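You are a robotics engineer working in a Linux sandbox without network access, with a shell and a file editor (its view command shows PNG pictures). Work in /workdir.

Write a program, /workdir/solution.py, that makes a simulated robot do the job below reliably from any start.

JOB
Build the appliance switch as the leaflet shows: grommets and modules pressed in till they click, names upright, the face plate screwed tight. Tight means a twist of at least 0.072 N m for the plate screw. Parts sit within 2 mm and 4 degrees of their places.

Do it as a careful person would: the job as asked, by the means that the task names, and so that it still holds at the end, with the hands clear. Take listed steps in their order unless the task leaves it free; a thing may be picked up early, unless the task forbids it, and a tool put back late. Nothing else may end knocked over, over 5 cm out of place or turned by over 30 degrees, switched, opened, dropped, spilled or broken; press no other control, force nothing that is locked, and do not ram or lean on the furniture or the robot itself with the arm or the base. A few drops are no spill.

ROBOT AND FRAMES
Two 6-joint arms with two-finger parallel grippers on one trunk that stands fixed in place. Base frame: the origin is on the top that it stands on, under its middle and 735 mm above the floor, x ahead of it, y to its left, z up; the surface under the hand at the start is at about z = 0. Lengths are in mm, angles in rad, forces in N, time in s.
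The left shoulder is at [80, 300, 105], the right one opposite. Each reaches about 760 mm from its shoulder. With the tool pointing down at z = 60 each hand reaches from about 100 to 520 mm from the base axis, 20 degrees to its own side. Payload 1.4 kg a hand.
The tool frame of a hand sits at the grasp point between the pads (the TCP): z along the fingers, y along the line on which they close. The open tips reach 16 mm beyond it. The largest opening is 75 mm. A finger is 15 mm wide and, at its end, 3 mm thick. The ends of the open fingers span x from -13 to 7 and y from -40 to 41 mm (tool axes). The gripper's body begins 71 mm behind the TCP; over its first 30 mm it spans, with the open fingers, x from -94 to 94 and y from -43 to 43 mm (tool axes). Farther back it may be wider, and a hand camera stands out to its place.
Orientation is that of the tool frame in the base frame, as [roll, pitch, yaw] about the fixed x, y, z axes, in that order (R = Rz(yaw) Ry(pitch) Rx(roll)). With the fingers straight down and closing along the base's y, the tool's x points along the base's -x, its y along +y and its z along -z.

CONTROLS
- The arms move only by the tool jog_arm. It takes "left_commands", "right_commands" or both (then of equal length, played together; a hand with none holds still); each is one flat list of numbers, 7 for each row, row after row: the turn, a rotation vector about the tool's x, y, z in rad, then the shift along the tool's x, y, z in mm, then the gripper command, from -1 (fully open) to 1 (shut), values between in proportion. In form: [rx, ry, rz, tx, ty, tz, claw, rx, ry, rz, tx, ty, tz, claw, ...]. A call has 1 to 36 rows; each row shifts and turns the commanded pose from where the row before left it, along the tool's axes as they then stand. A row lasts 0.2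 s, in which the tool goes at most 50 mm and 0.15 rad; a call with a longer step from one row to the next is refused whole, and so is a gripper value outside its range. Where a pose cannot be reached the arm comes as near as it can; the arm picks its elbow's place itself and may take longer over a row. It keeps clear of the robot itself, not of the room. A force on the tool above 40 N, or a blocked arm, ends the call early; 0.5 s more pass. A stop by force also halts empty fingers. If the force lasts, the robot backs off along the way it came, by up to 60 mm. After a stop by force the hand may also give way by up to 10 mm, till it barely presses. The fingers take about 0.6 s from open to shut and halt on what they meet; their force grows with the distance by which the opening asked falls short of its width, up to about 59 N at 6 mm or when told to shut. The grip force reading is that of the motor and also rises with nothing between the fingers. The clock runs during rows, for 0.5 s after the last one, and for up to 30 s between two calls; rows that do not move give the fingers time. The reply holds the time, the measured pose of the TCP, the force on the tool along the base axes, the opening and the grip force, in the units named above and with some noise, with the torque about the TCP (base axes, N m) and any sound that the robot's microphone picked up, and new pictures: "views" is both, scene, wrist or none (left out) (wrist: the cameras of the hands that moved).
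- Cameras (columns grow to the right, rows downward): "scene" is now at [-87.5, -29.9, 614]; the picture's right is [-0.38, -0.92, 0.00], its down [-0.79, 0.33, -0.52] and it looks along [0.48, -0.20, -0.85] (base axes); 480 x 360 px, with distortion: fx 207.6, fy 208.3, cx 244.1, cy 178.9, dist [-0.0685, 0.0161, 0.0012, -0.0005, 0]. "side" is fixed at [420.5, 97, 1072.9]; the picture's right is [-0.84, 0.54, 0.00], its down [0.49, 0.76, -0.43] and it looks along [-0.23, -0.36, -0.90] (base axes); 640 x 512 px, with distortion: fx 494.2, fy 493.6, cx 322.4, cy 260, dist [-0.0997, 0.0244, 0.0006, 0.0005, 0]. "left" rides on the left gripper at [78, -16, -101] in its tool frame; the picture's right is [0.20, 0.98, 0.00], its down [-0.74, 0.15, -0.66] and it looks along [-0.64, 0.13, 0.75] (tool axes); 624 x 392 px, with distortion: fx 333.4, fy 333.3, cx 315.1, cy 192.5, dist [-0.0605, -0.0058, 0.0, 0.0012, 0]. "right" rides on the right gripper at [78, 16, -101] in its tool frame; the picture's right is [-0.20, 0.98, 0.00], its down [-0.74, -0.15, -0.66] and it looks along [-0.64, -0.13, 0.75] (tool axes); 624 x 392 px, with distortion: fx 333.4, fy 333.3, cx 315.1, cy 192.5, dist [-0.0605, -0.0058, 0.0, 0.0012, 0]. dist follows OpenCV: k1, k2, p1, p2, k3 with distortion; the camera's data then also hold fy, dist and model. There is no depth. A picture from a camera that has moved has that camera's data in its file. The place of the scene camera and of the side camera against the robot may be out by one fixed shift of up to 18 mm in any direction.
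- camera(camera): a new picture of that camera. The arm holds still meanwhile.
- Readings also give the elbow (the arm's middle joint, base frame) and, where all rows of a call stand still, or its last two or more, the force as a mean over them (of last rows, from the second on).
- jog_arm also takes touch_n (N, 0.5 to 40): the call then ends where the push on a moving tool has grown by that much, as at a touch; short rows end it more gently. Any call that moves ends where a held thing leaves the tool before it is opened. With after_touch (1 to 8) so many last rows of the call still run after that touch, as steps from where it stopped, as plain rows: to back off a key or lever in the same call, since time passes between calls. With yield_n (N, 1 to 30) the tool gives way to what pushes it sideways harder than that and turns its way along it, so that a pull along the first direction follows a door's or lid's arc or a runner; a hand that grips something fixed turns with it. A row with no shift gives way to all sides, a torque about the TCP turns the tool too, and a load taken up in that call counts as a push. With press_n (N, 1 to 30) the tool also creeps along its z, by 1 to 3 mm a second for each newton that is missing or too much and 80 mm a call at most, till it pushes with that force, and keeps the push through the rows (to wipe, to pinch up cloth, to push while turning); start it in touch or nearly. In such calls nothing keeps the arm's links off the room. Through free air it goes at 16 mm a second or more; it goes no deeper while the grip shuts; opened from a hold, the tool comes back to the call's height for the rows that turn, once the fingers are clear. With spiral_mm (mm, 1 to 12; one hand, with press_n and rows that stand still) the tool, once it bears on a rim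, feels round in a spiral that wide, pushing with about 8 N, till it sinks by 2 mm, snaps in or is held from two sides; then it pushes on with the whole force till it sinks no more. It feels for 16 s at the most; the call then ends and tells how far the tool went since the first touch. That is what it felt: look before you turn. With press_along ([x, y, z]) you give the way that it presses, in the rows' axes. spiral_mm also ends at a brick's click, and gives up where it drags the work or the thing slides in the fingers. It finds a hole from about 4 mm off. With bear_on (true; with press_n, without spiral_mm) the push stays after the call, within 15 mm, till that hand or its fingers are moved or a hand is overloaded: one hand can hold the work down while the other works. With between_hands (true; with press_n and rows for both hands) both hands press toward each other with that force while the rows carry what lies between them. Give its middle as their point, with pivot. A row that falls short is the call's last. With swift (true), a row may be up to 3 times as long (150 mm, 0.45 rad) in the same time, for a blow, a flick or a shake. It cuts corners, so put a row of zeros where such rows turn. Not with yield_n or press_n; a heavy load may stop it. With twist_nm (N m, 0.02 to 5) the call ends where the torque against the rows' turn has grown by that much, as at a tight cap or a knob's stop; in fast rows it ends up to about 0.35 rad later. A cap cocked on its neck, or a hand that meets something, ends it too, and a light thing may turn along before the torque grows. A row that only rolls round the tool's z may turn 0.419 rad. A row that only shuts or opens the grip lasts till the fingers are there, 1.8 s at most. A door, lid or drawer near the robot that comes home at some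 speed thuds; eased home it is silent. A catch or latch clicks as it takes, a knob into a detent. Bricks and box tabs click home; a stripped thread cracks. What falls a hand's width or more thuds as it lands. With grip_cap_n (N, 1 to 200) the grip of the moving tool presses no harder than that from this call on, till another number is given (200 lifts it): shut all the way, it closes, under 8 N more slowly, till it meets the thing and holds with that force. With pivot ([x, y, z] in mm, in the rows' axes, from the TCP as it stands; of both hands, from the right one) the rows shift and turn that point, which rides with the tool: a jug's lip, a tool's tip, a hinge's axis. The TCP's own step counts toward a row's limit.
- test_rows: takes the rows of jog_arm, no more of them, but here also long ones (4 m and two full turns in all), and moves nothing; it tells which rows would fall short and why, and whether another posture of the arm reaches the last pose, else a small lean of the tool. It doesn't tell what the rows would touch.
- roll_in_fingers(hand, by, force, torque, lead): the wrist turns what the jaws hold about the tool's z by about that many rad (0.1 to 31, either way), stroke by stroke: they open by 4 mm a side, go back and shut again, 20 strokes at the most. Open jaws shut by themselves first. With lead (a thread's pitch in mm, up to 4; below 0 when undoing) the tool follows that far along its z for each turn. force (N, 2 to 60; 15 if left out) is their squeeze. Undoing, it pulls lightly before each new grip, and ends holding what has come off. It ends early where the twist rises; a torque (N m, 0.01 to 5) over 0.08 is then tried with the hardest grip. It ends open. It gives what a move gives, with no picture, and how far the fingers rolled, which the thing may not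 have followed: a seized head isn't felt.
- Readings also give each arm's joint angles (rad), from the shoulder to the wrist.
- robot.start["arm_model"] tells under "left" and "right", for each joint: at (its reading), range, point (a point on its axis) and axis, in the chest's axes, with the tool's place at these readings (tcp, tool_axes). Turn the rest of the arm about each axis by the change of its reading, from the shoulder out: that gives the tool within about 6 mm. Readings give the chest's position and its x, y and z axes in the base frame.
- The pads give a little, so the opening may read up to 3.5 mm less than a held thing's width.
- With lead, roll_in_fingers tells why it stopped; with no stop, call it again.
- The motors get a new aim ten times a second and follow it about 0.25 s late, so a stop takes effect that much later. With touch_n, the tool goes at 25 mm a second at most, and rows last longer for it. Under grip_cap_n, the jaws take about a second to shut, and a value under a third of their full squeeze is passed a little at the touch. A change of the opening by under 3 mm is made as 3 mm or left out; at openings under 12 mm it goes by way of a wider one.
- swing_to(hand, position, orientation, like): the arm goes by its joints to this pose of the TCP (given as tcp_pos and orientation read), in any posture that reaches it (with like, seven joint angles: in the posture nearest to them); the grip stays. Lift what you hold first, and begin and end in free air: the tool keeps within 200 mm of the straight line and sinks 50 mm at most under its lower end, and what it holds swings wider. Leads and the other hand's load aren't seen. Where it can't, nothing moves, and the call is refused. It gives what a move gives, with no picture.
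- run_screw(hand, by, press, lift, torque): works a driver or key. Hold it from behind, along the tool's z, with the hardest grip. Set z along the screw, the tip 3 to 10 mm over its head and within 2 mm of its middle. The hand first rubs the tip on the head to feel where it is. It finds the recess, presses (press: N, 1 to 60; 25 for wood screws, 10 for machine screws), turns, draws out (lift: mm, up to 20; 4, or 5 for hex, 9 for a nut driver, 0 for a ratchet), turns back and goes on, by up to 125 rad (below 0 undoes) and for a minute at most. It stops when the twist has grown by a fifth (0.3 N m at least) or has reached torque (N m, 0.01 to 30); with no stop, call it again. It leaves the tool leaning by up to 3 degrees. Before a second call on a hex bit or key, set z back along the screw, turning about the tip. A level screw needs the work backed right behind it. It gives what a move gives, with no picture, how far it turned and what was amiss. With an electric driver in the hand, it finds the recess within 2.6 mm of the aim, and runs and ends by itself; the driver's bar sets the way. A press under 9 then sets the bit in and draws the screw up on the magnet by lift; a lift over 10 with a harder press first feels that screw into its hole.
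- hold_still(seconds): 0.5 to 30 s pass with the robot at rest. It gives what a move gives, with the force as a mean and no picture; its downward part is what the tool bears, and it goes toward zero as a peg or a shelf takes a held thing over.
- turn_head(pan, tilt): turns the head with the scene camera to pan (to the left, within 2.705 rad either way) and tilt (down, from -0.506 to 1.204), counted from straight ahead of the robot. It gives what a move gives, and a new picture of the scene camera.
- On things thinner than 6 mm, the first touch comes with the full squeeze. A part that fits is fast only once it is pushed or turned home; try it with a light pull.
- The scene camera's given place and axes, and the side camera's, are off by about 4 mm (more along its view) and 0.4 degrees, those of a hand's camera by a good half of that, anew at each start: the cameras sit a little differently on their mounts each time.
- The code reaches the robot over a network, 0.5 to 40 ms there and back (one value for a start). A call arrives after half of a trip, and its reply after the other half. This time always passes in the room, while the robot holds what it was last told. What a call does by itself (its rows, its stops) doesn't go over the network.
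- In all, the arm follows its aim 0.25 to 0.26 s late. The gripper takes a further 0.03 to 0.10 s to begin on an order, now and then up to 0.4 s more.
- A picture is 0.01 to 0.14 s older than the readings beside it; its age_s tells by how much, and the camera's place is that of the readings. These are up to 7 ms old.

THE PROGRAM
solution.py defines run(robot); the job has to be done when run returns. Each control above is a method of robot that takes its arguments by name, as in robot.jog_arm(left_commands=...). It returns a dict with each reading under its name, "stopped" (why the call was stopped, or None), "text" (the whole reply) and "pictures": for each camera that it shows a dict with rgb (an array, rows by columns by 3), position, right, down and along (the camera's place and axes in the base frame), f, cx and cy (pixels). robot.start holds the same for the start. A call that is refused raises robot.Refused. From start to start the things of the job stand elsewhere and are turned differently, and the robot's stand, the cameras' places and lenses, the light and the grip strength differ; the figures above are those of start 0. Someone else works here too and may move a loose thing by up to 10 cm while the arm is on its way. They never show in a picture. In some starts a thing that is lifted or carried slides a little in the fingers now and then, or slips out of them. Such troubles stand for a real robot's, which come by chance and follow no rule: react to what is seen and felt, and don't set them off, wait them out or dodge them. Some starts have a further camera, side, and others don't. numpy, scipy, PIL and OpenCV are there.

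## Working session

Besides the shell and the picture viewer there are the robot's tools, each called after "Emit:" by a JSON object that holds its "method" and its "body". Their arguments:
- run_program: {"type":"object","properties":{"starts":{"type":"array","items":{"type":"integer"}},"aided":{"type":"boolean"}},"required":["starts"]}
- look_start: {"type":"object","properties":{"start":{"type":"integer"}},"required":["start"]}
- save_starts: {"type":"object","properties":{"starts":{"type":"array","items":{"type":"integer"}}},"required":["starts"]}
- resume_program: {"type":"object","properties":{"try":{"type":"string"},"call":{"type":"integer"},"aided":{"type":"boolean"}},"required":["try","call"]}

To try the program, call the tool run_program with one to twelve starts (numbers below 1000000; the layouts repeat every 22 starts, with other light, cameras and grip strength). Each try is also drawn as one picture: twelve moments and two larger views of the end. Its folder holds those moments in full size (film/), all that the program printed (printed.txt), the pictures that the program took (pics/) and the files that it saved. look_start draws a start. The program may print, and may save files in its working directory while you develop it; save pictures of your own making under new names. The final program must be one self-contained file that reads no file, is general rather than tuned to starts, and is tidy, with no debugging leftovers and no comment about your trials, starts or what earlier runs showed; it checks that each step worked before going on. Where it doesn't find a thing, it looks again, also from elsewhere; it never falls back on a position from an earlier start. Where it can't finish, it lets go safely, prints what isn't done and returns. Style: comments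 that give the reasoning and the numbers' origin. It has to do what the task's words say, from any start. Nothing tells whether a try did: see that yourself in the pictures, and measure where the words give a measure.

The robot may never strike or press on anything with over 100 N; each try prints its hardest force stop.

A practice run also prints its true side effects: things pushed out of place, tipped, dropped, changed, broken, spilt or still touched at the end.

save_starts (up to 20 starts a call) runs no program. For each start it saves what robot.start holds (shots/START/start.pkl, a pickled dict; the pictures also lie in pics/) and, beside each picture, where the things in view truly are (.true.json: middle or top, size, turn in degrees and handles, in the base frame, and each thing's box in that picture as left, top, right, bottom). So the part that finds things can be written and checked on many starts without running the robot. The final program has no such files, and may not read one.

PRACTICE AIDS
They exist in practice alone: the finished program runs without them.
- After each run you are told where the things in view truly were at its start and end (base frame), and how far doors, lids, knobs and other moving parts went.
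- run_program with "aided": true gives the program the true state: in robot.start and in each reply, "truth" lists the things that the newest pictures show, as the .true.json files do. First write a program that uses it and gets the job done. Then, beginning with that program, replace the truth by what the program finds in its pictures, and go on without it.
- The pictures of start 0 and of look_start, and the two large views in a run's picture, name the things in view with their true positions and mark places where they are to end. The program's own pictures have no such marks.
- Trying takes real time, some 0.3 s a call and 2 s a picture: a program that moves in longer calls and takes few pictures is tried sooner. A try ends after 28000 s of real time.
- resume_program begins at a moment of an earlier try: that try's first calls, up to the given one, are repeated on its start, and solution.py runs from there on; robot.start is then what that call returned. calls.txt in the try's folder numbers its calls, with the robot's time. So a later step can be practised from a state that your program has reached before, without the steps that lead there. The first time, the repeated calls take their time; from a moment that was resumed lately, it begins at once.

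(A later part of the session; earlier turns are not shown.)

```bash
cd /workdir; rm -f resume.txt; ls src; cat src/*.py > solution.py; cp -r src src_068; cp solution.py final_068.py; wc solution.py; python -m pyflakes solution.py 2>&1 | head; python -c "import solution"; grep -n "truth\|open(\|imwrite\|np.save\|pickle" solution.py | head; diff final_065.py solution.py | head -250
```

```text
a_geometry.py
b_arm.py
c_vision.py
d_shapes.py
e_eye.py
f_table.py
g_build.py
  2010  13372 103676 solution.py
python3.13: No module named pyflakes
1190a1191,1192
>         front = Shape((self.built, self.eye.box),
>                       *((other.kind.shape, other.pose) for other in self.things if apart(other.pose, thing.pose) > 25))
1192c1194
<         fit = max((kind.fit(view, T, 4, self.work()) for T in guesses), key=lambda fit: fit.match)
---
>         fit = max((kind.fit(view, T, 4, front) for T in guesses), key=lambda fit: fit.match)
1339a1342
>         self.regrips = 0
1415,1416c1418,1419
<             if self.holds() and step.kind in TIPPED:
<                 self.turn_over()
---
>             if self.holds() and (step.kind in TIPPED or self.held_awkwardly()):
>                 self.set_aside()
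1443a1447,1453
>     def held_awkwardly(self):
>         """Whether a small part should be taken anew. A hand that leans by more than 25 degrees holds
>         it by a corner of the pads, about which it swings; one that comes from behind sees too little."""
>         step = self.step
>         turned = np.linalg.norm(to_step(hand_at(0, 0, 0, -np.pi / 2) @ self.held)[3:])
>         return step.kind in SMALL and turned > 0.45 and step.regrips < 2 and not self.nearly_home()
> 
1446a1457,1460
>     def carry(self, goal):
>         """Travels with the part's underside 85 mm high; the rockers in the box reach up to 73 mm."""
>         self.arm.travel(goal, 85 + max(self.step.kind.tips, 8) + TIPS)
> 
1477c1491
<         arm.travel(moved(down, z=25))
---
>         self.carry(moved(down, z=25))
1481c1495,1496
<         step.last = None
---
>         self.table.things.append(Thing(step.kind, step.home))
>         step.last = step.home = None
1483,1486c1498,1501
<     def turn_over(self):
<         """Sets a fallen module down on a free spot, turned so far that it drops onto its next side,
<         which takes 1 rad. If this grip does not allow that, the spot has room for one that does."""
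<         arm, step, options = self.arm, self.step, []
---
>     def set_aside(self):
>         """Sets a small part down on a free spot, where there is room for a better grip. A fallen
>         module is turned so far that it drops onto its next side (1 rad), if this grip allows that."""
>         arm, step, fallen, options = self.arm, self.step, self.step.kind in TIPPED, []
1488,1489c1503,1504
<         for bearing, reach, yaw, angle in itertools.product(
<                 np.arange(-1.5, -0.4, 0.15), (200, 235, 270, 305), np.arange(8) * np.pi / 4, (1.35, 1.15, 0)):
---
>         for bearing, reach, yaw, angle in itertools.product(np.arange(-1.5, -0.4, 0.15), (200, 235, 270, 305),
>                                                             np.arange(8) * np.pi / 4, (1.35, 1.15) * fallen + (0,)):
1491c1506,1507
<             T = moved(T, z=-apply(T @ step.kind.module, np.vstack([CASE.points, MODULE.points]))[:, 2].min())
---
>             if fallen:
>                 T = moved(T, z=-apply(T @ step.kind.module, np.vstack([CASE.points, MODULE.points]))[:, 2].min())
1496,1497c1512,1515
<                 # Tips swing farther outward than inward, so the next grip does best with y outward.
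<                 options.append((least + 2 * angle + 0.01 * room - 0.1 * np.sin(yaw), T))
---
>                 # The next grip does best with a standing part's y inward, and a fallen one's outward,
>                 # since the tips swing farther outward than inward.
>                 options.append((least + 2 * angle + 0.01 * room + (-0.1 if fallen else 0.1) * np.sin(yaw), T))
>         step.regrips += not fallen
1504c1522
<         raise Failed("there is no spot to set the module down on")
---
>         raise Failed(f"there is no spot to set the {step.kind.name} down on")
1701c1719
<             arm.travel(hand_at(*(arm.axis + 240 * heading(bearing)), 105, bearing))
---
>             self.carry(hand_at(*(arm.axis + 240 * heading(bearing)), 105, bearing))
1703c1721
<             arm.travel(moved(self.step.home @ inverse(self.held), z=45 + 5 * change))
---
>             self.carry(moved(self.step.home @ inverse(self.held), z=45 + 5 * change))
1755,1756c1773
<         over = at_height(self.eye.box @ T, self.step.entry + 14) @ inverse(self.held)
<         self.arm.travel(over, 85 + max(self.step.kind.tips, 8) + TIPS)
---
>         self.carry(at_height(self.eye.box @ T, self.step.entry + 14) @ inverse(self.held))
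```

Emit:
{"method": "run_program", "body": {"starts": [166,176,177,178,179,180,181,182,183,184,185,186]}}

```text
start 166: the program ran to its end; ended at 1920 s after 1004 calls; force stops 0; side effects: none; picture: runs/068_start166/film.png
truly, at the start (base frame, mm): grid yoke middle [228.0, -92.0, 22.0], turned -89.0 degrees; grid yoke middle [306.0, -90.0, 22.0], turned -89.0 degrees; face plate middle [433.0, -87.0, 22.0], turned -89.0 degrees; cable grommet middle [398.0, -465.0, 8.0], turned -94.0 degrees; cable grommet middle [395.0, -511.0, 8.0], turned -94.0 degrees; oven switch module middle [198.0, -372.0, 17.0], turned -93.0 degrees; hob switch module middle [127.0, -530.0, 17.0], turned -81.0 degrees; hood switch module middle [354.0, -639.0, 17.0], turned -70.0 degrees; boiling tap switch module middle [182.0, -450.0, 17.0], turned -62.0 degrees; fridge switch module middle [216.0, -604.0, 17.0], turned -51.0 degrees; freezer switch module middle [337.0, -512.0, 17.0], turned -79.0 degrees; dishwasher switch module middle [292.0, -562.0, 17.0], turned -75.0 degrees; wine cooler switch module middle [311.0, -443.0, 17.0], turned -88.0 degrees; leg socket middle [356.0, 243.0, 28.0], turned -90.0 degrees; levelling foot middle [465.0, 243.0, 21.0], turned -90.0 degrees; socket block middle [310.0, 243.0, 9.0], turned -90.0 degrees
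truly, at the end (base frame, mm): grid yoke middle [322.0, -294.0, 52.0], turned -90.0 degrees; grid yoke middle [386.0, -294.0, 52.0], turned -90.0 degrees; face plate middle [354.0, -294.0, 64.0], turned -90.0 degrees; cable grommet middle [366.0, -266.0, 23.0], turned -154.0 degrees; cable grommet middle [366.0, -322.0, 23.0], turned 28.0 degrees; oven switch module middle [386.0, -254.0, 55.0], turned -90.0 degrees; hob switch module middle [386.0, -281.0, 56.0], turned -90.0 degrees; hood switch module middle [386.0, -308.0, 56.0], turned -90.0 degrees; boiling tap switch module middle [386.0, -335.0, 56.0], turned -90.0 degrees; fridge switch module middle [322.0, -254.0, 56.0], turned -91.0 degrees; freezer switch module middle [322.0, -281.0, 56.0], turned -91.0 degrees; dishwasher switch module middle [322.0, -308.0, 56.0], turned -91.0 degrees; wine cooler switch module middle [322.0, -335.0, 55.0], turned -91.0 degrees; leg socket middle [356.0, 243.0, 28.0], turned -90.0 degrees; levelling foot middle [465.0, 243.0, 21.0], turned -90.0 degrees; socket block middle [310.0, 243.0, 9.0], turned -90.0 degrees
truly, parts that move: way bar (green end pushed in: it drives in; red: o slides from -5 (shut) to 5 (open) mm: 5 at the start, 5 to 5 on the way, 5 at the end; electric cross screwdriver shaft turns from 0 (shut) to 360 (open) degrees: -0 at the start, -0 to -0 on the way, -0 at the end
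tap module: the module is not where it was seen
tap module: the module is not where it was seen
The switch is built.

start 176: the program ran to its end; ended at 2024 s after 1045 calls; force stops 0; side effects: none; picture: runs/068_start176/film.png
truly, at the start (base frame, mm): grid yoke middle [147.0, -56.0, 22.0], turned -100.0 degrees; grid yoke middle [224.0, -70.0, 22.0], turned -100.0 degrees; face plate middle [349.0, -92.0, 22.0], turned -100.0 degrees; cable grommet middle [335.0, -464.0, 8.0], turned -77.0 degrees; cable grommet middle [274.0, -518.0, 8.0], turned -63.0 degrees; oven switch module middle [326.0, -525.0, 17.0], turned -88.0 degrees; hob switch module middle [182.0, -574.0, 17.0], turned -104.0 degrees; hood switch module middle [322.0, -610.0, 17.0], turned -99.0 degrees; boiling tap switch module middle [181.0, -350.0, 17.0], turned -89.0 degrees; fridge switch module middle [234.0, -668.0, 17.0], turned -106.0 degrees; freezer switch module middle [253.0, -584.0, 17.0], turned -104.0 degrees; dishwasher switch module middle [178.0, -419.0, 17.0], turned -100.0 degrees; wine cooler switch module middle [255.0, -462.0, 17.0], turned -103.0 degrees; leg socket middle [356.0, 243.0, 28.0], turned -90.0 degrees; levelling foot middle [465.0, 243.0, 21.0], turned -90.0 degrees; socket block middle [310.0, 243.0, 9.0], turned -90.0 degrees
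truly, at the end (base frame, mm): grid yoke middle [321.0, -294.0, 52.0], turned -90.0 degrees; grid yoke middle [384.0, -294.0, 52.0], turned -90.0 degrees; face plate middle [353.0, -293.0, 64.0], turned -90.0 degrees; cable grommet middle [365.0, -266.0, 23.0], turned -136.0 degrees; cable grommet middle [365.0, -322.0, 23.0], turned 56.0 degrees; oven switch module middle [384.0, -253.0, 56.0], turned -90.0 degrees; hob switch module middle [384.0, -280.0, 56.0], turned -90.0 degrees; hood switch module middle [384.0, -307.0, 56.0], turned -90.0 degrees; boiling tap switch module middle [385.0, -334.0, 56.0], turned -90.0 degrees; fridge switch module middle [321.0, -253.0, 55.0], turned -90.0 degrees; freezer switch module middle [321.0, -280.0, 55.0], turned -90.0 degrees; dishwasher switch module middle [321.0, -307.0, 55.0], turned -90.0 degrees; wine cooler switch module middle [321.0, -334.0, 55.0], turned -91.0 degrees; leg socket middle [356.0, 243.0, 28.0], turned -90.0 degrees; levelling foot middle [465.0, 243.0, 21.0], turned -90.0 degrees; socket block middle [310.0, 243.0, 9.0], turned -90.0 degrees
truly, parts that move: way bar (green end pushed in: it drives in; red: o slides from -5 (shut) to 5 (open) mm: 5 at the start, 5 to 5 on the way, 5 at the end; electric cross screwdriver shaft turns from 0 (shut) to 360 (open) degrees: -0 at the start, -0 to -0 on the way, -0 at the end
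fridge module: the module is not where it was seen
The switch is built.

start 177: the program ran to its end; ended at 1877 s after 957 calls; force stops 0; side effects: none; picture: runs/068_start177/film.png
truly, at the start (base frame, mm): grid yoke middle [234.0, -94.0, 22.0], turned -91.0 degrees; grid yoke middle [312.0, -96.0, 22.0], turned -91.0 degrees; face plate middle [439.0, -99.0, 22.0], turned -91.0 degrees; cable grommet middle [363.0, -447.0, 8.0], turned -115.0 degrees; cable grommet middle [390.0, -538.0, 8.0], turned -60.0 degrees; oven switch module middle [304.0, -522.0, 17.0], turned -82.0 degrees; hob switch module middle [170.0, -509.0, 17.0], turned -85.0 degrees; hood switch module middle [340.0, -665.0, 17.0], turned -89.0 degrees; boiling tap switch module middle [193.0, -451.0, 17.0], turned -56.0 degrees; fridge switch module middle [112.0, -559.0, 17.0], turned -108.0 degrees; freezer switch module middle [325.0, -614.0, 17.0], turned -70.0 degrees; dishwasher switch module middle [243.0, -533.0, 17.0], turned -92.0 degrees; wine cooler switch module middle [272.0, -456.0, 17.0], turned -85.0 degrees; leg socket middle [356.0, 243.0, 28.0], turned -90.0 degrees; levelling foot middle [465.0, 243.0, 21.0], turned -90.0 degrees; socket block middle [310.0, 243.0, 9.0], turned -90.0 degrees
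truly, at the end (base frame, mm): grid yoke middle [322.0, -295.0, 52.0], turned -90.0 degrees; grid yoke middle [386.0, -295.0, 52.0], turned -90.0 degrees; face plate middle [354.0, -295.0, 64.0], turned -91.0 degrees; cable grommet middle [366.0, -267.0, 23.0], turned -175.0 degrees; cable grommet middle [366.0, -323.0, 23.0], turned 0.0 degrees; oven switch module middle [385.0, -254.0, 56.0], turned -91.0 degrees; hob switch module middle [386.0, -281.0, 55.0], turned -90.0 degrees; hood switch module middle [386.0, -308.0, 55.0], turned -90.0 degrees; boiling tap switch module middle [385.0, -335.0, 55.0], turned -90.0 degrees; fridge switch module middle [322.0, -254.0, 56.0], turned -91.0 degrees; freezer switch module middle [322.0, -281.0, 56.0], turned -91.0 degrees; dishwasher switch module middle [322.0, -308.0, 56.0], turned -91.0 degrees; wine cooler switch module middle [322.0, -335.0, 56.0], turned -90.0 degrees; leg socket middle [356.0, 243.0, 28.0], turned -90.0 degrees; levelling foot middle [465.0, 243.0, 21.0], turned -90.0 degrees; socket block middle [310.0, 243.0, 9.0], turned -90.0 degrees
truly, parts that move: way bar (green end pushed in: it drives in; red: o slides from -5 (shut) to 5 (open) mm: 5 at the start, 5 to 5 on the way, 5 at the end; electric cross screwdriver shaft turns from 0 (shut) to 360 (open) degrees: -0 at the start, -0 to -0 on the way, -0 at the end
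The switch is built.

start 178: the program ran to its end; ended at 2195 s after 1124 calls; force stops 0; side effects: none; picture: runs/068_start178/film.png
truly, at the start (base frame, mm): grid yoke middle [231.0, -61.0, 22.0], turned -95.0 degrees; grid yoke middle [309.0, -68.0, 22.0], turned -95.0 degrees; face plate middle [435.0, -80.0, 22.0], turned -95.0 degrees; cable grommet middle [355.0, -454.0, 8.0], turned -118.0 degrees; cable grommet middle [367.0, -529.0, 8.0], turned -89.0 degrees; oven switch module middle [299.0, -499.0, 17.0], turned -99.0 degrees; hob switch module middle [178.0, -482.0, 17.0], turned -104.0 degrees; hood switch module middle [368.0, -639.0, 17.0], turned -69.0 degrees; boiling tap switch module middle [192.0, -431.0, 17.0], turned -118.0 degrees; fridge switch module middle [193.0, -596.0, 17.0], turned -104.0 degrees; freezer switch module middle [259.0, -594.0, 17.0], turned -90.0 degrees; dishwasher switch module middle [237.0, -515.0, 17.0], turned -95.0 degrees; wine cooler switch module middle [297.0, -453.0, 17.0], turned -85.0 degrees; leg socket middle [356.0, 243.0, 28.0], turned -90.0 degrees; levelling foot middle [465.0, 243.0, 21.0], turned -90.0 degrees; socket block middle [310.0, 243.0, 9.0], turned -90.0 degrees
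truly, at the end (base frame, mm): grid yoke middle [321.0, -294.0, 52.0], turned -90.0 degrees; grid yoke middle [385.0, -293.0, 52.0], turned -90.0 degrees; face plate middle [353.0, -294.0, 64.0], turned -90.0 degrees; cable grommet middle [365.0, -265.0, 23.0], turned -177.0 degrees; cable grommet middle [365.0, -321.0, 23.0], turned 92.0 degrees; oven switch module middle [384.0, -253.0, 55.0], turned -90.0 degrees; hob switch module middle [384.0, -280.0, 55.0], turned -90.0 degrees; hood switch module middle [385.0, -307.0, 56.0], turned -90.0 degrees; boiling tap switch module middle [385.0, -334.0, 55.0], turned -90.0 degrees; fridge switch module middle [321.0, -253.0, 56.0], turned -90.0 degrees; freezer switch module middle [321.0, -280.0, 55.0], turned -90.0 degrees; dishwasher switch module middle [321.0, -307.0, 56.0], turned -91.0 degrees; wine cooler switch module middle [321.0, -334.0, 56.0], turned -90.0 degrees; leg socket middle [356.0, 243.0, 28.0], turned -90.0 degrees; levelling foot middle [465.0, 243.0, 21.0], turned -90.0 degrees; socket block middle [310.0, 243.0, 9.0], turned -90.0 degrees
truly, parts that move: way bar (green end pushed in: it drives in; red: o slides from -5 (shut) to 5 (open) mm: 5 at the start, 5 to 5 on the way, 5 at the end; electric cross screwdriver shaft turns from 0 (shut) to 360 (open) degrees: -0 at the start, -0 to -0 on the way, -0 at the end
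face plate: stopped in row 5 (right hand): the held thing left the tool; the commanded pose is now the measured one
The switch is built.

start 179: the program ran to its end; ended at 1993 s after 988 calls; force stops 0; side effects: none; picture: runs/068_start179/film.png
truly, at the start (base frame, mm): grid yoke middle [191.0, -59.0, 22.0], turned -93.0 degrees; grid yoke middle [269.0, -62.0, 22.0], turned -93.0 degrees; face plate middle [396.0, -68.0, 22.0], turned -93.0 degrees; cable grommet middle [372.0, -468.0, 8.0], turned -104.0 degrees; cable grommet middle [320.0, -558.0, 8.0], turned -120.0 degrees; oven switch module middle [313.0, -498.0, 17.0], turned -99.0 degrees; hob switch module middle [175.0, -574.0, 17.0], turned -96.0 degrees; hood switch module middle [390.0, -597.0, 17.0], turned -104.0 degrees; boiling tap switch module middle [196.0, -400.0, 17.0], turned -58.0 degrees; fridge switch module middle [254.0, -661.0, 17.0], turned -87.0 degrees; freezer switch module middle [204.0, -453.0, 17.0], turned -106.0 degrees; dishwasher switch module middle [172.0, -513.0, 17.0], turned -125.0 degrees; wine cooler switch module middle [318.0, -447.0, 17.0], turned -78.0 degrees; leg socket middle [356.0, 243.0, 28.0], turned -90.0 degrees; levelling foot middle [465.0, 243.0, 21.0], turned -90.0 degrees; socket block middle [310.0, 243.0, 9.0], turned -90.0 degrees
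truly, at the end (base frame, mm): grid yoke middle [322.0, -294.0, 52.0], turned -90.0 degrees; grid yoke middle [386.0, -294.0, 52.0], turned -90.0 degrees; face plate middle [353.0, -293.0, 64.0], turned -90.0 degrees; cable grommet middle [365.0, -265.0, 23.0], turned -164.0 degrees; cable grommet middle [365.0, -321.0, 23.0], turned 30.0 degrees; oven switch module middle [385.0, -253.0, 56.0], turned -90.0 degrees; hob switch module middle [386.0, -280.0, 56.0], turned -90.0 degrees; hood switch module middle [386.0, -307.0, 56.0], turned -90.0 degrees; boiling tap switch module middle [386.0, -334.0, 56.0], turned -90.0 degrees; fridge switch module middle [322.0, -253.0, 56.0], turned -91.0 degrees; freezer switch module middle [321.0, -280.0, 55.0], turned -90.0 degrees; dishwasher switch module middle [322.0, -307.0, 55.0], turned -90.0 degrees; wine cooler switch module middle [321.0, -334.0, 56.0], turned -90.0 degrees; leg socket middle [356.0, 243.0, 28.0], turned -90.0 degrees; levelling foot middle [465.0, 243.0, 21.0], turned -90.0 degrees; socket block middle [310.0, 243.0, 9.0], turned -90.0 degrees
truly, parts that move: way bar (green end pushed in: it drives in; red: o slides from -5 (shut) to 5 (open) mm: 5 at the start, 5 to 5 on the way, 5 at the end
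The switch is built.

start 180: the program ran to its end; ended at 2499 s after 1337 calls; force stops 0; side effects: none; picture: runs/068_start180/film.png
truly, at the start (base frame, mm): grid yoke middle [157.0, -119.0, 22.0], turned -82.0 degrees; grid yoke middle [234.0, -109.0, 22.0], turned -82.0 degrees; face plate middle [360.0, -91.0, 22.0], turned -82.0 degrees; cable grommet middle [390.0, -454.0, 8.0], turned -69.0 degrees; cable grommet middle [379.0, -519.0, 8.0], turned -90.0 degrees; oven switch module middle [329.0, -518.0, 17.0], turned -103.0 degrees; hob switch module middle [154.0, -497.0, 17.0], turned -74.0 degrees; hood switch module middle [398.0, -641.0, 17.0], turned -88.0 degrees; boiling tap switch module middle [189.0, -418.0, 17.0], turned -124.0 degrees; fridge switch module middle [242.0, -577.0, 17.0], turned -85.0 degrees; freezer switch module middle [358.0, -586.0, 17.0], turned -66.0 degrees; dishwasher switch module middle [250.0, -451.0, 17.0], turned -87.0 degrees; wine cooler switch module middle [322.0, -449.0, 17.0], turned -100.0 degrees; leg socket middle [356.0, 243.0, 28.0], turned -90.0 degrees; levelling foot middle [465.0, 243.0, 21.0], turned -90.0 degrees; socket block middle [310.0, 243.0, 9.0], turned -90.0 degrees
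truly, at the end (base frame, mm): grid yoke middle [321.0, -294.0, 52.0], turned -90.0 degrees; grid yoke middle [386.0, -294.0, 52.0], turned -90.0 degrees; face plate middle [353.0, -294.0, 64.0], turned -91.0 degrees; cable grommet middle [366.0, -266.0, 23.0], turned -129.0 degrees; cable grommet middle [366.0, -322.0, 23.0], turned 31.0 degrees; oven switch module middle [386.0, -253.0, 55.0], turned -90.0 degrees; hob switch module middle [386.0, -280.0, 55.0], turned -90.0 degrees; hood switch module middle [386.0, -307.0, 55.0], turned -90.0 degrees; boiling tap switch module middle [385.0, -334.0, 55.0], turned -90.0 degrees; fridge switch module middle [321.0, -253.0, 56.0], turned -90.0 degrees; freezer switch module middle [321.0, -280.0, 55.0], turned -90.0 degrees; dishwasher switch module middle [321.0, -307.0, 55.0], turned -91.0 degrees; wine cooler switch module middle [322.0, -334.0, 55.0], turned -91.0 degrees; leg socket middle [356.0, 243.0, 28.0], turned -90.0 degrees; levelling foot middle [465.0, 243.0, 21.0], turned -90.0 degrees; socket block middle [310.0, 243.0, 9.0], turned -90.0 degrees
truly, parts that move: way bar (green end pushed in: it drives in; red: o slides from -5 (shut) to 5 (open) mm: 5 at the start, 5 to 5 on the way, 5 at the end; electric cross screwdriver shaft turns from 0 (shut) to 360 (open) degrees: -0 at the start, -0 to -0 on the way, -0 at the end
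face plate: it keeps standing on the rim
face plate: it keeps standing on the rim
face plate: it keeps standing on the rim
The switch is built.

start 181: the program ran to its end; ended at 2100 s after 1104 calls; force stops 0; side effects: none; picture: runs/068_start181/film.png
truly, at the start (base frame, mm): grid yoke middle [165.0, -57.0, 22.0], turned -98.0 degrees; grid yoke middle [242.0, -69.0, 22.0], turned -98.0 degrees; face plate middle [368.0, -87.0, 22.0], turned -98.0 degrees; cable grommet middle [353.0, -442.0, 8.0], turned -98.0 degrees; cable grommet middle [398.0, -478.0, 8.0], turned -100.0 degrees; oven switch module middle [339.0, -499.0, 17.0], turned -96.0 degrees; hob switch module middle [142.0, -494.0, 17.0], turned -90.0 degrees; hood switch module middle [360.0, -675.0, 17.0], turned -99.0 degrees; boiling tap switch module middle [169.0, -426.0, 17.0], turned -109.0 degrees; fridge switch module middle [302.0, -640.0, 17.0], turned -98.0 degrees; freezer switch module middle [317.0, -578.0, 17.0], turned -75.0 degrees; dishwasher switch module middle [252.0, -548.0, 17.0], turned -69.0 degrees; wine cooler switch module middle [293.0, -448.0, 17.0], turned -78.0 degrees; leg socket middle [356.0, 243.0, 28.0], turned -90.0 degrees; levelling foot middle [465.0, 243.0, 21.0], turned -90.0 degrees; socket block middle [310.0, 243.0, 9.0], turned -90.0 degrees
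truly, at the end (base frame, mm): grid yoke middle [321.0, -294.0, 52.0], turned -90.0 degrees; grid yoke middle [386.0, -294.0, 52.0], turned -90.0 degrees; face plate middle [354.0, -294.0, 64.0], turned -90.0 degrees; cable grommet middle [365.0, -266.0, 23.0], turned -159.0 degrees; cable grommet middle [365.0, -322.0, 23.0], turned 18.0 degrees; oven switch module middle [386.0, -253.0, 56.0], turned -90.0 degrees; hob switch module middle [386.0, -280.0, 55.0], turned -90.0 degrees; hood switch module middle [385.0, -307.0, 55.0], turned -90.0 degrees; boiling tap switch module middle [386.0, -334.0, 55.0], turned -90.0 degrees; fridge switch module middle [321.0, -254.0, 56.0], turned -91.0 degrees; freezer switch module middle [322.0, -281.0, 56.0], turned -91.0 degrees; dishwasher switch module middle [321.0, -308.0, 56.0], turned -90.0 degrees; wine cooler switch module middle [321.0, -335.0, 55.0], turned -91.0 degrees; leg socket middle [356.0, 243.0, 28.0], turned -90.0 degrees; levelling foot middle [465.0, 243.0, 21.0], turned -90.0 degrees; socket block middle [310.0, 243.0, 9.0], turned -90.0 degrees
truly, parts that move: way bar (green end pushed in: it drives in; red: o slides from -5 (shut) to 5 (open) mm: 5 at the start, 5 to 5 on the way, 5 at the end
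The switch is built.

start 182: the program ran to its end; ended at 1968 s after 1029 calls; force stops 0; side effects: none; picture: runs/068_start182/film.png
truly, at the start (base frame, mm): grid yoke middle [171.0, -64.0, 22.0], turned -93.0 degrees; grid yoke middle [249.0, -69.0, 22.0], turned -93.0 degrees; face plate middle [375.0, -76.0, 22.0], turned -93.0 degrees; cable grommet middle [402.0, -461.0, 8.0], turned -79.0 degrees; cable grommet middle [384.0, -511.0, 8.0], turned -84.0 degrees; oven switch module middle [386.0, -557.0, 17.0], turned -97.0 degrees; hob switch module middle [121.0, -514.0, 17.0], turned -119.0 degrees; hood switch module middle [211.0, -569.0, 17.0], turned -60.0 degrees; boiling tap switch module middle [163.0, -352.0, 17.0], turned -59.0 degrees; fridge switch module middle [153.0, -590.0, 17.0], turned -91.0 degrees; freezer switch module middle [319.0, -599.0, 17.0], turned -96.0 degrees; dishwasher switch module middle [304.0, -505.0, 17.0], turned -109.0 degrees; wine cooler switch module middle [327.0, -456.0, 17.0], turned -103.0 degrees; leg socket middle [356.0, 243.0, 28.0], turned -90.0 degrees; levelling foot middle [465.0, 243.0, 21.0], turned -90.0 degrees; socket block middle [310.0, 243.0, 9.0], turned -90.0 degrees
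truly, at the end (base frame, mm): grid yoke middle [322.0, -294.0, 52.0], turned -90.0 degrees; grid yoke middle [386.0, -294.0, 52.0], turned -90.0 degrees; face plate middle [355.0, -294.0, 64.0], turned -90.0 degrees; cable grommet middle [366.0, -266.0, 23.0], turned -138.0 degrees; cable grommet middle [366.0, -322.0, 23.0], turned 7.0 degrees; oven switch module middle [386.0, -253.0, 56.0], turned -90.0 degrees; hob switch module middle [386.0, -280.0, 56.0], turned -90.0 degrees; hood switch module middle [386.0, -307.0, 56.0], turned -90.0 degrees; boiling tap switch module middle [386.0, -334.0, 55.0], turned -90.0 degrees; fridge switch module middle [322.0, -253.0, 56.0], turned -91.0 degrees; freezer switch module middle [322.0, -280.0, 56.0], turned -90.0 degrees; dishwasher switch module middle [322.0, -307.0, 56.0], turned -91.0 degrees; wine cooler switch module middle [322.0, -334.0, 56.0], turned -90.0 degrees; leg socket middle [356.0, 243.0, 28.0], turned -90.0 degrees; levelling foot middle [465.0, 243.0, 21.0], turned -90.0 degrees; socket block middle [310.0, 243.0, 9.0], turned -90.0 degrees
truly, parts that move: way bar (green end pushed in: it drives in; red: o slides from -5 (shut) to 5 (open) mm: 5 at the start, 5 to 5 on the way, 5 at the end; electric cross screwdriver shaft turns from 0 (shut) to 360 (open) degrees: -0 at the start, -0 to -0 on the way, -0 at the end
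The switch is built.

start 183: the program ran to its end; ended at 1997 s after 1024 calls; force stops 0; side effects: none; picture: runs/068_start183/film.png
truly, at the start (base frame, mm): grid yoke middle [178.0, -97.0, 22.0], turned -87.0 degrees; grid yoke middle [255.0, -92.0, 22.0], turned -87.0 degrees; face plate middle [382.0, -85.0, 22.0], turned -87.0 degrees; cable grommet middle [398.0, -461.0, 8.0], turned -95.0 degrees; cable grommet middle [390.0, -513.0, 8.0], turned -90.0 degrees; oven switch module middle [341.0, -517.0, 17.0], turned -95.0 degrees; hob switch module middle [213.0, -575.0, 17.0], turned -91.0 degrees; hood switch module middle [378.0, -608.0, 17.0], turned -68.0 degrees; boiling tap switch module middle [186.0, -368.0, 17.0], turned -83.0 degrees; fridge switch module middle [272.0, -643.0, 17.0], turned -129.0 degrees; freezer switch module middle [312.0, -590.0, 17.0], turned -95.0 degrees; dishwasher switch module middle [185.0, -501.0, 17.0], turned -100.0 degrees; wine cooler switch module middle [293.0, -457.0, 17.0], turned -73.0 degrees; leg socket middle [356.0, 243.0, 28.0], turned -90.0 degrees; levelling foot middle [465.0, 243.0, 21.0], turned -90.0 degrees; socket block middle [310.0, 243.0, 9.0], turned -90.0 degrees
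truly, at the end (base frame, mm): grid yoke middle [322.0, -294.0, 52.0], turned -90.0 degrees; grid yoke middle [386.0, -294.0, 52.0], turned -90.0 degrees; face plate middle [354.0, -294.0, 64.0], turned -90.0 degrees; cable grommet middle [366.0, -266.0, 23.0], turned -155.0 degrees; cable grommet middle [366.0, -322.0, 23.0], turned -30.0 degrees; oven switch module middle [386.0, -253.0, 55.0], turned -90.0 degrees; hob switch module middle [386.0, -280.0, 56.0], turned -90.0 degrees; hood switch module middle [386.0, -307.0, 55.0], turned -90.0 degrees; boiling tap switch module middle [386.0, -334.0, 55.0], turned -90.0 degrees; fridge switch module middle [322.0, -254.0, 56.0], turned -90.0 degrees; freezer switch module middle [322.0, -281.0, 55.0], turned -90.0 degrees; dishwasher switch module middle [322.0, -308.0, 55.0], turned -91.0 degrees; wine cooler switch module middle [322.0, -335.0, 56.0], turned -90.0 degrees; leg socket middle [356.0, 243.0, 28.0], turned -90.0 degrees; levelling foot middle [465.0, 243.0, 21.0], turned -90.0 degrees; socket block middle [310.0, 243.0, 9.0], turned -90.0 degrees
truly, parts that move: way bar (green end pushed in: it drives in; red: o slides from -5 (shut) to 5 (open) mm: 5 at the start, 5 to 5 on the way, 5 at the end; electric cross screwdriver shaft turns from 0 (shut) to 360 (open) degrees: -0 at the start, -0 to -0 on the way, -0 at the end
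The switch is built.

start 184: the program ran to its end; ended at 2013 s after 1043 calls; force stops 0; side effects: none; picture: runs/068_start184/film.png
truly, at the start (base frame, mm): grid yoke middle [214.0, -59.0, 22.0], turned -98.0 degrees; grid yoke middle [291.0, -69.0, 22.0], turned -98.0 degrees; face plate middle [417.0, -86.0, 22.0], turned -98.0 degrees; cable grommet middle [408.0, -469.0, 8.0], turned -92.0 degrees; cable grommet middle [408.0, -520.0, 8.0], turned -114.0 degrees; oven switch module middle [342.0, -519.0, 17.0], turned -84.0 degrees; hob switch module middle [252.0, -569.0, 17.0], turned -63.0 degrees; hood switch module middle [353.0, -667.0, 17.0], turned -121.0 degrees; boiling tap switch module middle [159.0, -365.0, 17.0], turned -84.0 degrees; fridge switch module middle [143.0, -602.0, 17.0], turned -75.0 degrees; freezer switch module middle [399.0, -580.0, 17.0], turned -96.0 degrees; dishwasher switch module middle [179.0, -505.0, 17.0], turned -68.0 degrees; wine cooler switch module middle [297.0, -466.0, 17.0], turned -111.0 degrees; plate screw middle [475.0, -546.0, 21.0], turned -72.0 degrees; leg socket middle [356.0, 243.0, 28.0], turned -90.0 degrees; levelling foot middle [465.0, 243.0, 21.0], turned -90.0 degrees
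truly, at the end (base frame, mm): grid yoke middle [322.0, -294.0, 52.0], turned -90.0 degrees; grid yoke middle [385.0, -294.0, 52.0], turned -90.0 degrees; face plate middle [353.0, -294.0, 64.0], turned -90.0 degrees; cable grommet middle [365.0, -266.0, 23.0], turned -152.0 degrees; cable grommet middle [365.0, -322.0, 23.0], turned 7.0 degrees; oven switch module middle [385.0, -253.0, 55.0], turned -90.0 degrees; hob switch module middle [385.0, -280.0, 56.0], turned -90.0 degrees; hood switch module middle [385.0, -307.0, 55.0], turned -90.0 degrees; boiling tap switch module middle [385.0, -334.0, 55.0], turned -90.0 degrees; fridge switch module middle [322.0, -253.0, 56.0], turned -91.0 degrees; freezer switch module middle [322.0, -280.0, 55.0], turned -90.0 degrees; dishwasher switch module middle [321.0, -307.0, 56.0], turned -90.0 degrees; wine cooler switch module middle [321.0, -334.0, 55.0], turned -90.0 degrees; leg socket middle [356.0, 243.0, 28.0], turned -90.0 degrees; levelling foot middle [465.0, 243.0, 21.0], turned -90.0 degrees; socket block middle [310.0, 243.0, 9.0], turned -90.0 degrees
truly, parts that move: way bar (green end pushed in: it drives in; red: o slides from -5 (shut) to 5 (open) mm: 5 at the start, 5 to 5 on the way, 5 at the end
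dishes module: the module is not where it was seen
The switch is built.

start 185: the program ran to its end; ended at 1985 s after 1023 calls; force stops 0; side effects: none; picture: runs/068_start185/film.png
truly, at the start (base frame, mm): grid yoke middle [187.0, -91.0, 22.0], turned -85.0 degrees; grid yoke middle [265.0, -85.0, 22.0], turned -85.0 degrees; face plate middle [392.0, -75.0, 22.0], turned -85.0 degrees; cable grommet middle [398.0, -441.0, 8.0], turned -86.0 degrees; cable grommet middle [385.0, -495.0, 8.0], turned -86.0 degrees; oven switch module middle [328.0, -517.0, 17.0], turned -104.0 degrees; hob switch module middle [182.0, -582.0, 17.0], turned -113.0 degrees; hood switch module middle [306.0, -639.0, 17.0], turned -106.0 degrees; boiling tap switch module middle [141.0, -389.0, 17.0], turned -84.0 degrees; fridge switch module middle [225.0, -637.0, 17.0], turned -122.0 degrees; freezer switch module middle [295.0, -584.0, 17.0], turned -61.0 degrees; dishwasher switch module middle [176.0, -463.0, 17.0], turned -112.0 degrees; wine cooler switch module middle [278.0, -462.0, 17.0], turned -85.0 degrees; leg socket middle [356.0, 243.0, 28.0], turned -90.0 degrees; levelling foot middle [465.0, 243.0, 21.0], turned -90.0 degrees; socket block middle [310.0, 243.0, 9.0], turned -90.0 degrees
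truly, at the end (base frame, mm): grid yoke middle [318.0, -301.0, 52.0], turned -93.0 degrees; grid yoke middle [382.0, -304.0, 52.0], turned -93.0 degrees; face plate middle [350.0, -302.0, 64.0], turned -93.0 degrees; cable grommet middle [363.0, -275.0, 23.0], turned -147.0 degrees; cable grommet middle [361.0, -331.0, 23.0], turned 33.0 degrees; oven switch module middle [384.0, -263.0, 56.0], turned -93.0 degrees; hob switch module middle [383.0, -290.0, 56.0], turned -93.0 degrees; hood switch module middle [382.0, -317.0, 56.0], turned -93.0 degrees; boiling tap switch module middle [380.0, -344.0, 56.0], turned -93.0 degrees; fridge switch module middle [320.0, -260.0, 56.0], turned -93.0 degrees; freezer switch module middle [319.0, -287.0, 56.0], turned -93.0 degrees; dishwasher switch module middle [318.0, -314.0, 56.0], turned -93.0 degrees; wine cooler switch module middle [317.0, -341.0, 56.0], turned -93.0 degrees; leg socket middle [356.0, 243.0, 28.0], turned -90.0 degrees; levelling foot middle [465.0, 243.0, 21.0], turned -90.0 degrees; socket block middle [310.0, 243.0, 9.0], turned -90.0 degrees
truly, parts that move: way bar (green end pushed in: it drives in; red: o slides from -5 (shut) to 5 (open) mm: 5 at the start, 5 to 5 on the way, 5 at the end; electric cross screwdriver shaft turns from 0 (shut) to 360 (open) degrees: -0 at the start, -0 to -0 on the way, -0 at the end
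right screw: the screw has jumped out again
The switch is built.

start 186: the program ran to its end; ended at 1746 s after 914 calls; force stops 0; side effects: none; picture: runs/068_start186/film.png
truly, at the start (base frame, mm): grid yoke middle [169.0, -83.0, 22.0], turned -87.0 degrees; grid yoke middle [247.0, -79.0, 22.0], turned -87.0 degrees; face plate middle [374.0, -73.0, 22.0], turned -87.0 degrees; cable grommet middle [388.0, -456.0, 8.0], turned -105.0 degrees; cable grommet middle [389.0, -528.0, 8.0], turned -102.0 degrees; oven switch module middle [298.0, -515.0, 17.0], turned -58.0 degrees; hob switch module middle [169.0, -540.0, 17.0], turned -110.0 degrees; hood switch module middle [338.0, -675.0, 17.0], turned -103.0 degrees; boiling tap switch module middle [185.0, -420.0, 17.0], turned -109.0 degrees; fridge switch module middle [237.0, -579.0, 17.0], turned -121.0 degrees; freezer switch module middle [357.0, -604.0, 17.0], turned -73.0 degrees; dishwasher switch module middle [227.0, -484.0, 17.0], turned -88.0 degrees; wine cooler switch module middle [306.0, -442.0, 17.0], turned -89.0 degrees; leg socket middle [356.0, 243.0, 28.0], turned -90.0 degrees; levelling foot middle [465.0, 243.0, 21.0], turned -90.0 degrees; socket block middle [310.0, 243.0, 9.0], turned -90.0 degrees
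truly, at the end (base frame, mm): grid yoke middle [322.0, -294.0, 52.0], turned -90.0 degrees; grid yoke middle [386.0, -294.0, 52.0], turned -90.0 degrees; face plate middle [354.0, -294.0, 64.0], turned -90.0 degrees; cable grommet middle [366.0, -266.0, 23.0], turned -165.0 degrees; cable grommet middle [366.0, -322.0, 23.0], turned 47.0 degrees; oven switch module middle [386.0, -254.0, 56.0], turned -90.0 degrees; hob switch module middle [386.0, -281.0, 56.0], turned -90.0 degrees; hood switch module middle [386.0, -308.0, 56.0], turned -90.0 degrees; boiling tap switch module middle [386.0, -335.0, 55.0], turned -90.0 degrees; fridge switch module middle [322.0, -254.0, 56.0], turned -91.0 degrees; freezer switch module middle [322.0, -281.0, 56.0], turned -90.0 degrees; dishwasher switch module middle [322.0, -308.0, 56.0], turned -91.0 degrees; wine cooler switch module middle [322.0, -335.0, 56.0], turned -91.0 degrees; leg socket middle [356.0, 243.0, 28.0], turned -90.0 degrees; levelling foot middle [465.0, 243.0, 21.0], turned -90.0 degrees; socket block middle [310.0, 243.0, 9.0], turned -90.0 degrees
The switch is built.
```

View /workdir/runs/068_start185/film.png

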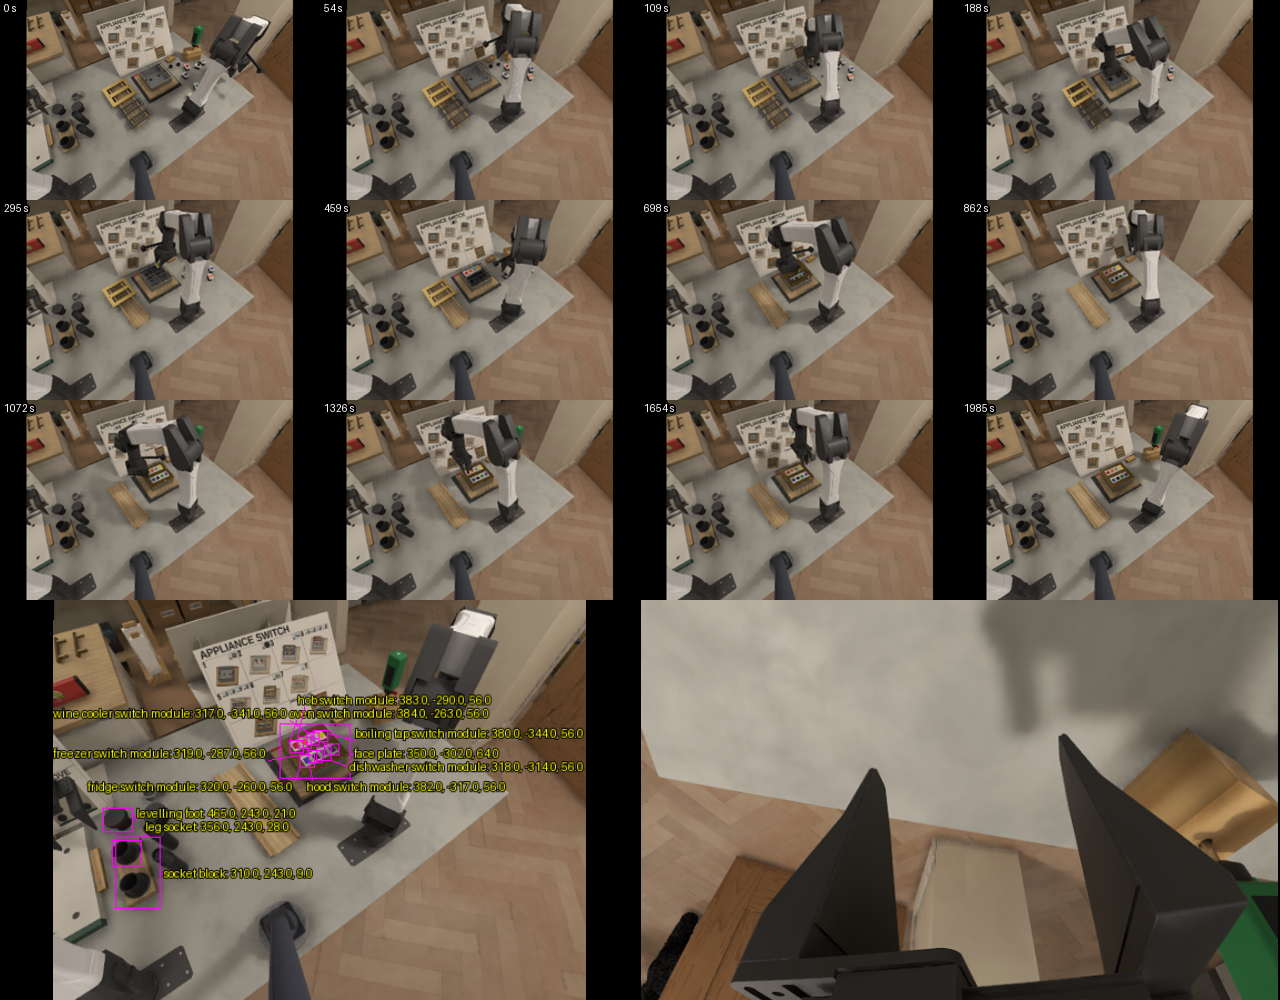

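```bash
cd /workdir; ls runs/068_start185 runs/068_start185/film; ls runs/068_start185/pics | tail; for s in 166 176 177 178 179 180 181 182 183 184 185 186; do echo == $s; cat runs/068_start$s/printed.txt; done; tail -5 runs/068_start185/calls.txt | cut -c1-300
```

```text
runs/068_start185:
calls.txt
film
film.png
pics
printed.txt
solution.py

runs/068_start185/film:
00_0s.png
01_54s.png
02_109s.png
03_188s.png
04_295s.png
05_459s.png
06_698s.png
07_862s.png
08_1072s.png
09_1326s.png
10_1654s.png
11_1985s.png
708_right.json
708_right.png
715_right.json
715_right.png
764_right.json
764_right.png
810_right.json
810_right.png
948_right.json
948_right.png
== 166
tap module: the module is not where it was seen
tap module: the module is not where it was seen
The switch is built.
== 176
fridge module: the module is not where it was seen
The switch is built.
== 177
The switch is built.
== 178
face plate: stopped in row 5 (right hand): the held thing left the tool; the commanded pose is now the measured one
The switch is built.
== 179
The switch is built.
== 180
face plate: it keeps standing on the rim
face plate: it keeps standing on the rim
face plate: it keeps standing on the rim
The switch is built.
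== 181
The switch is built.
== 182
The switch is built.
== 183
The switch is built.
== 184
dishes module: the module is not where it was seen
The switch is built.
== 185
right screw: the screw has jumped out again
The switch is built.
== 186
The switch is built.
1019 1978.5 s jog_arm
1020 1979.4 s jog_arm
1021 1980.1 s swing_to
1022 1980.8 s swing_to
1023 1985.3 s jog_arm
```

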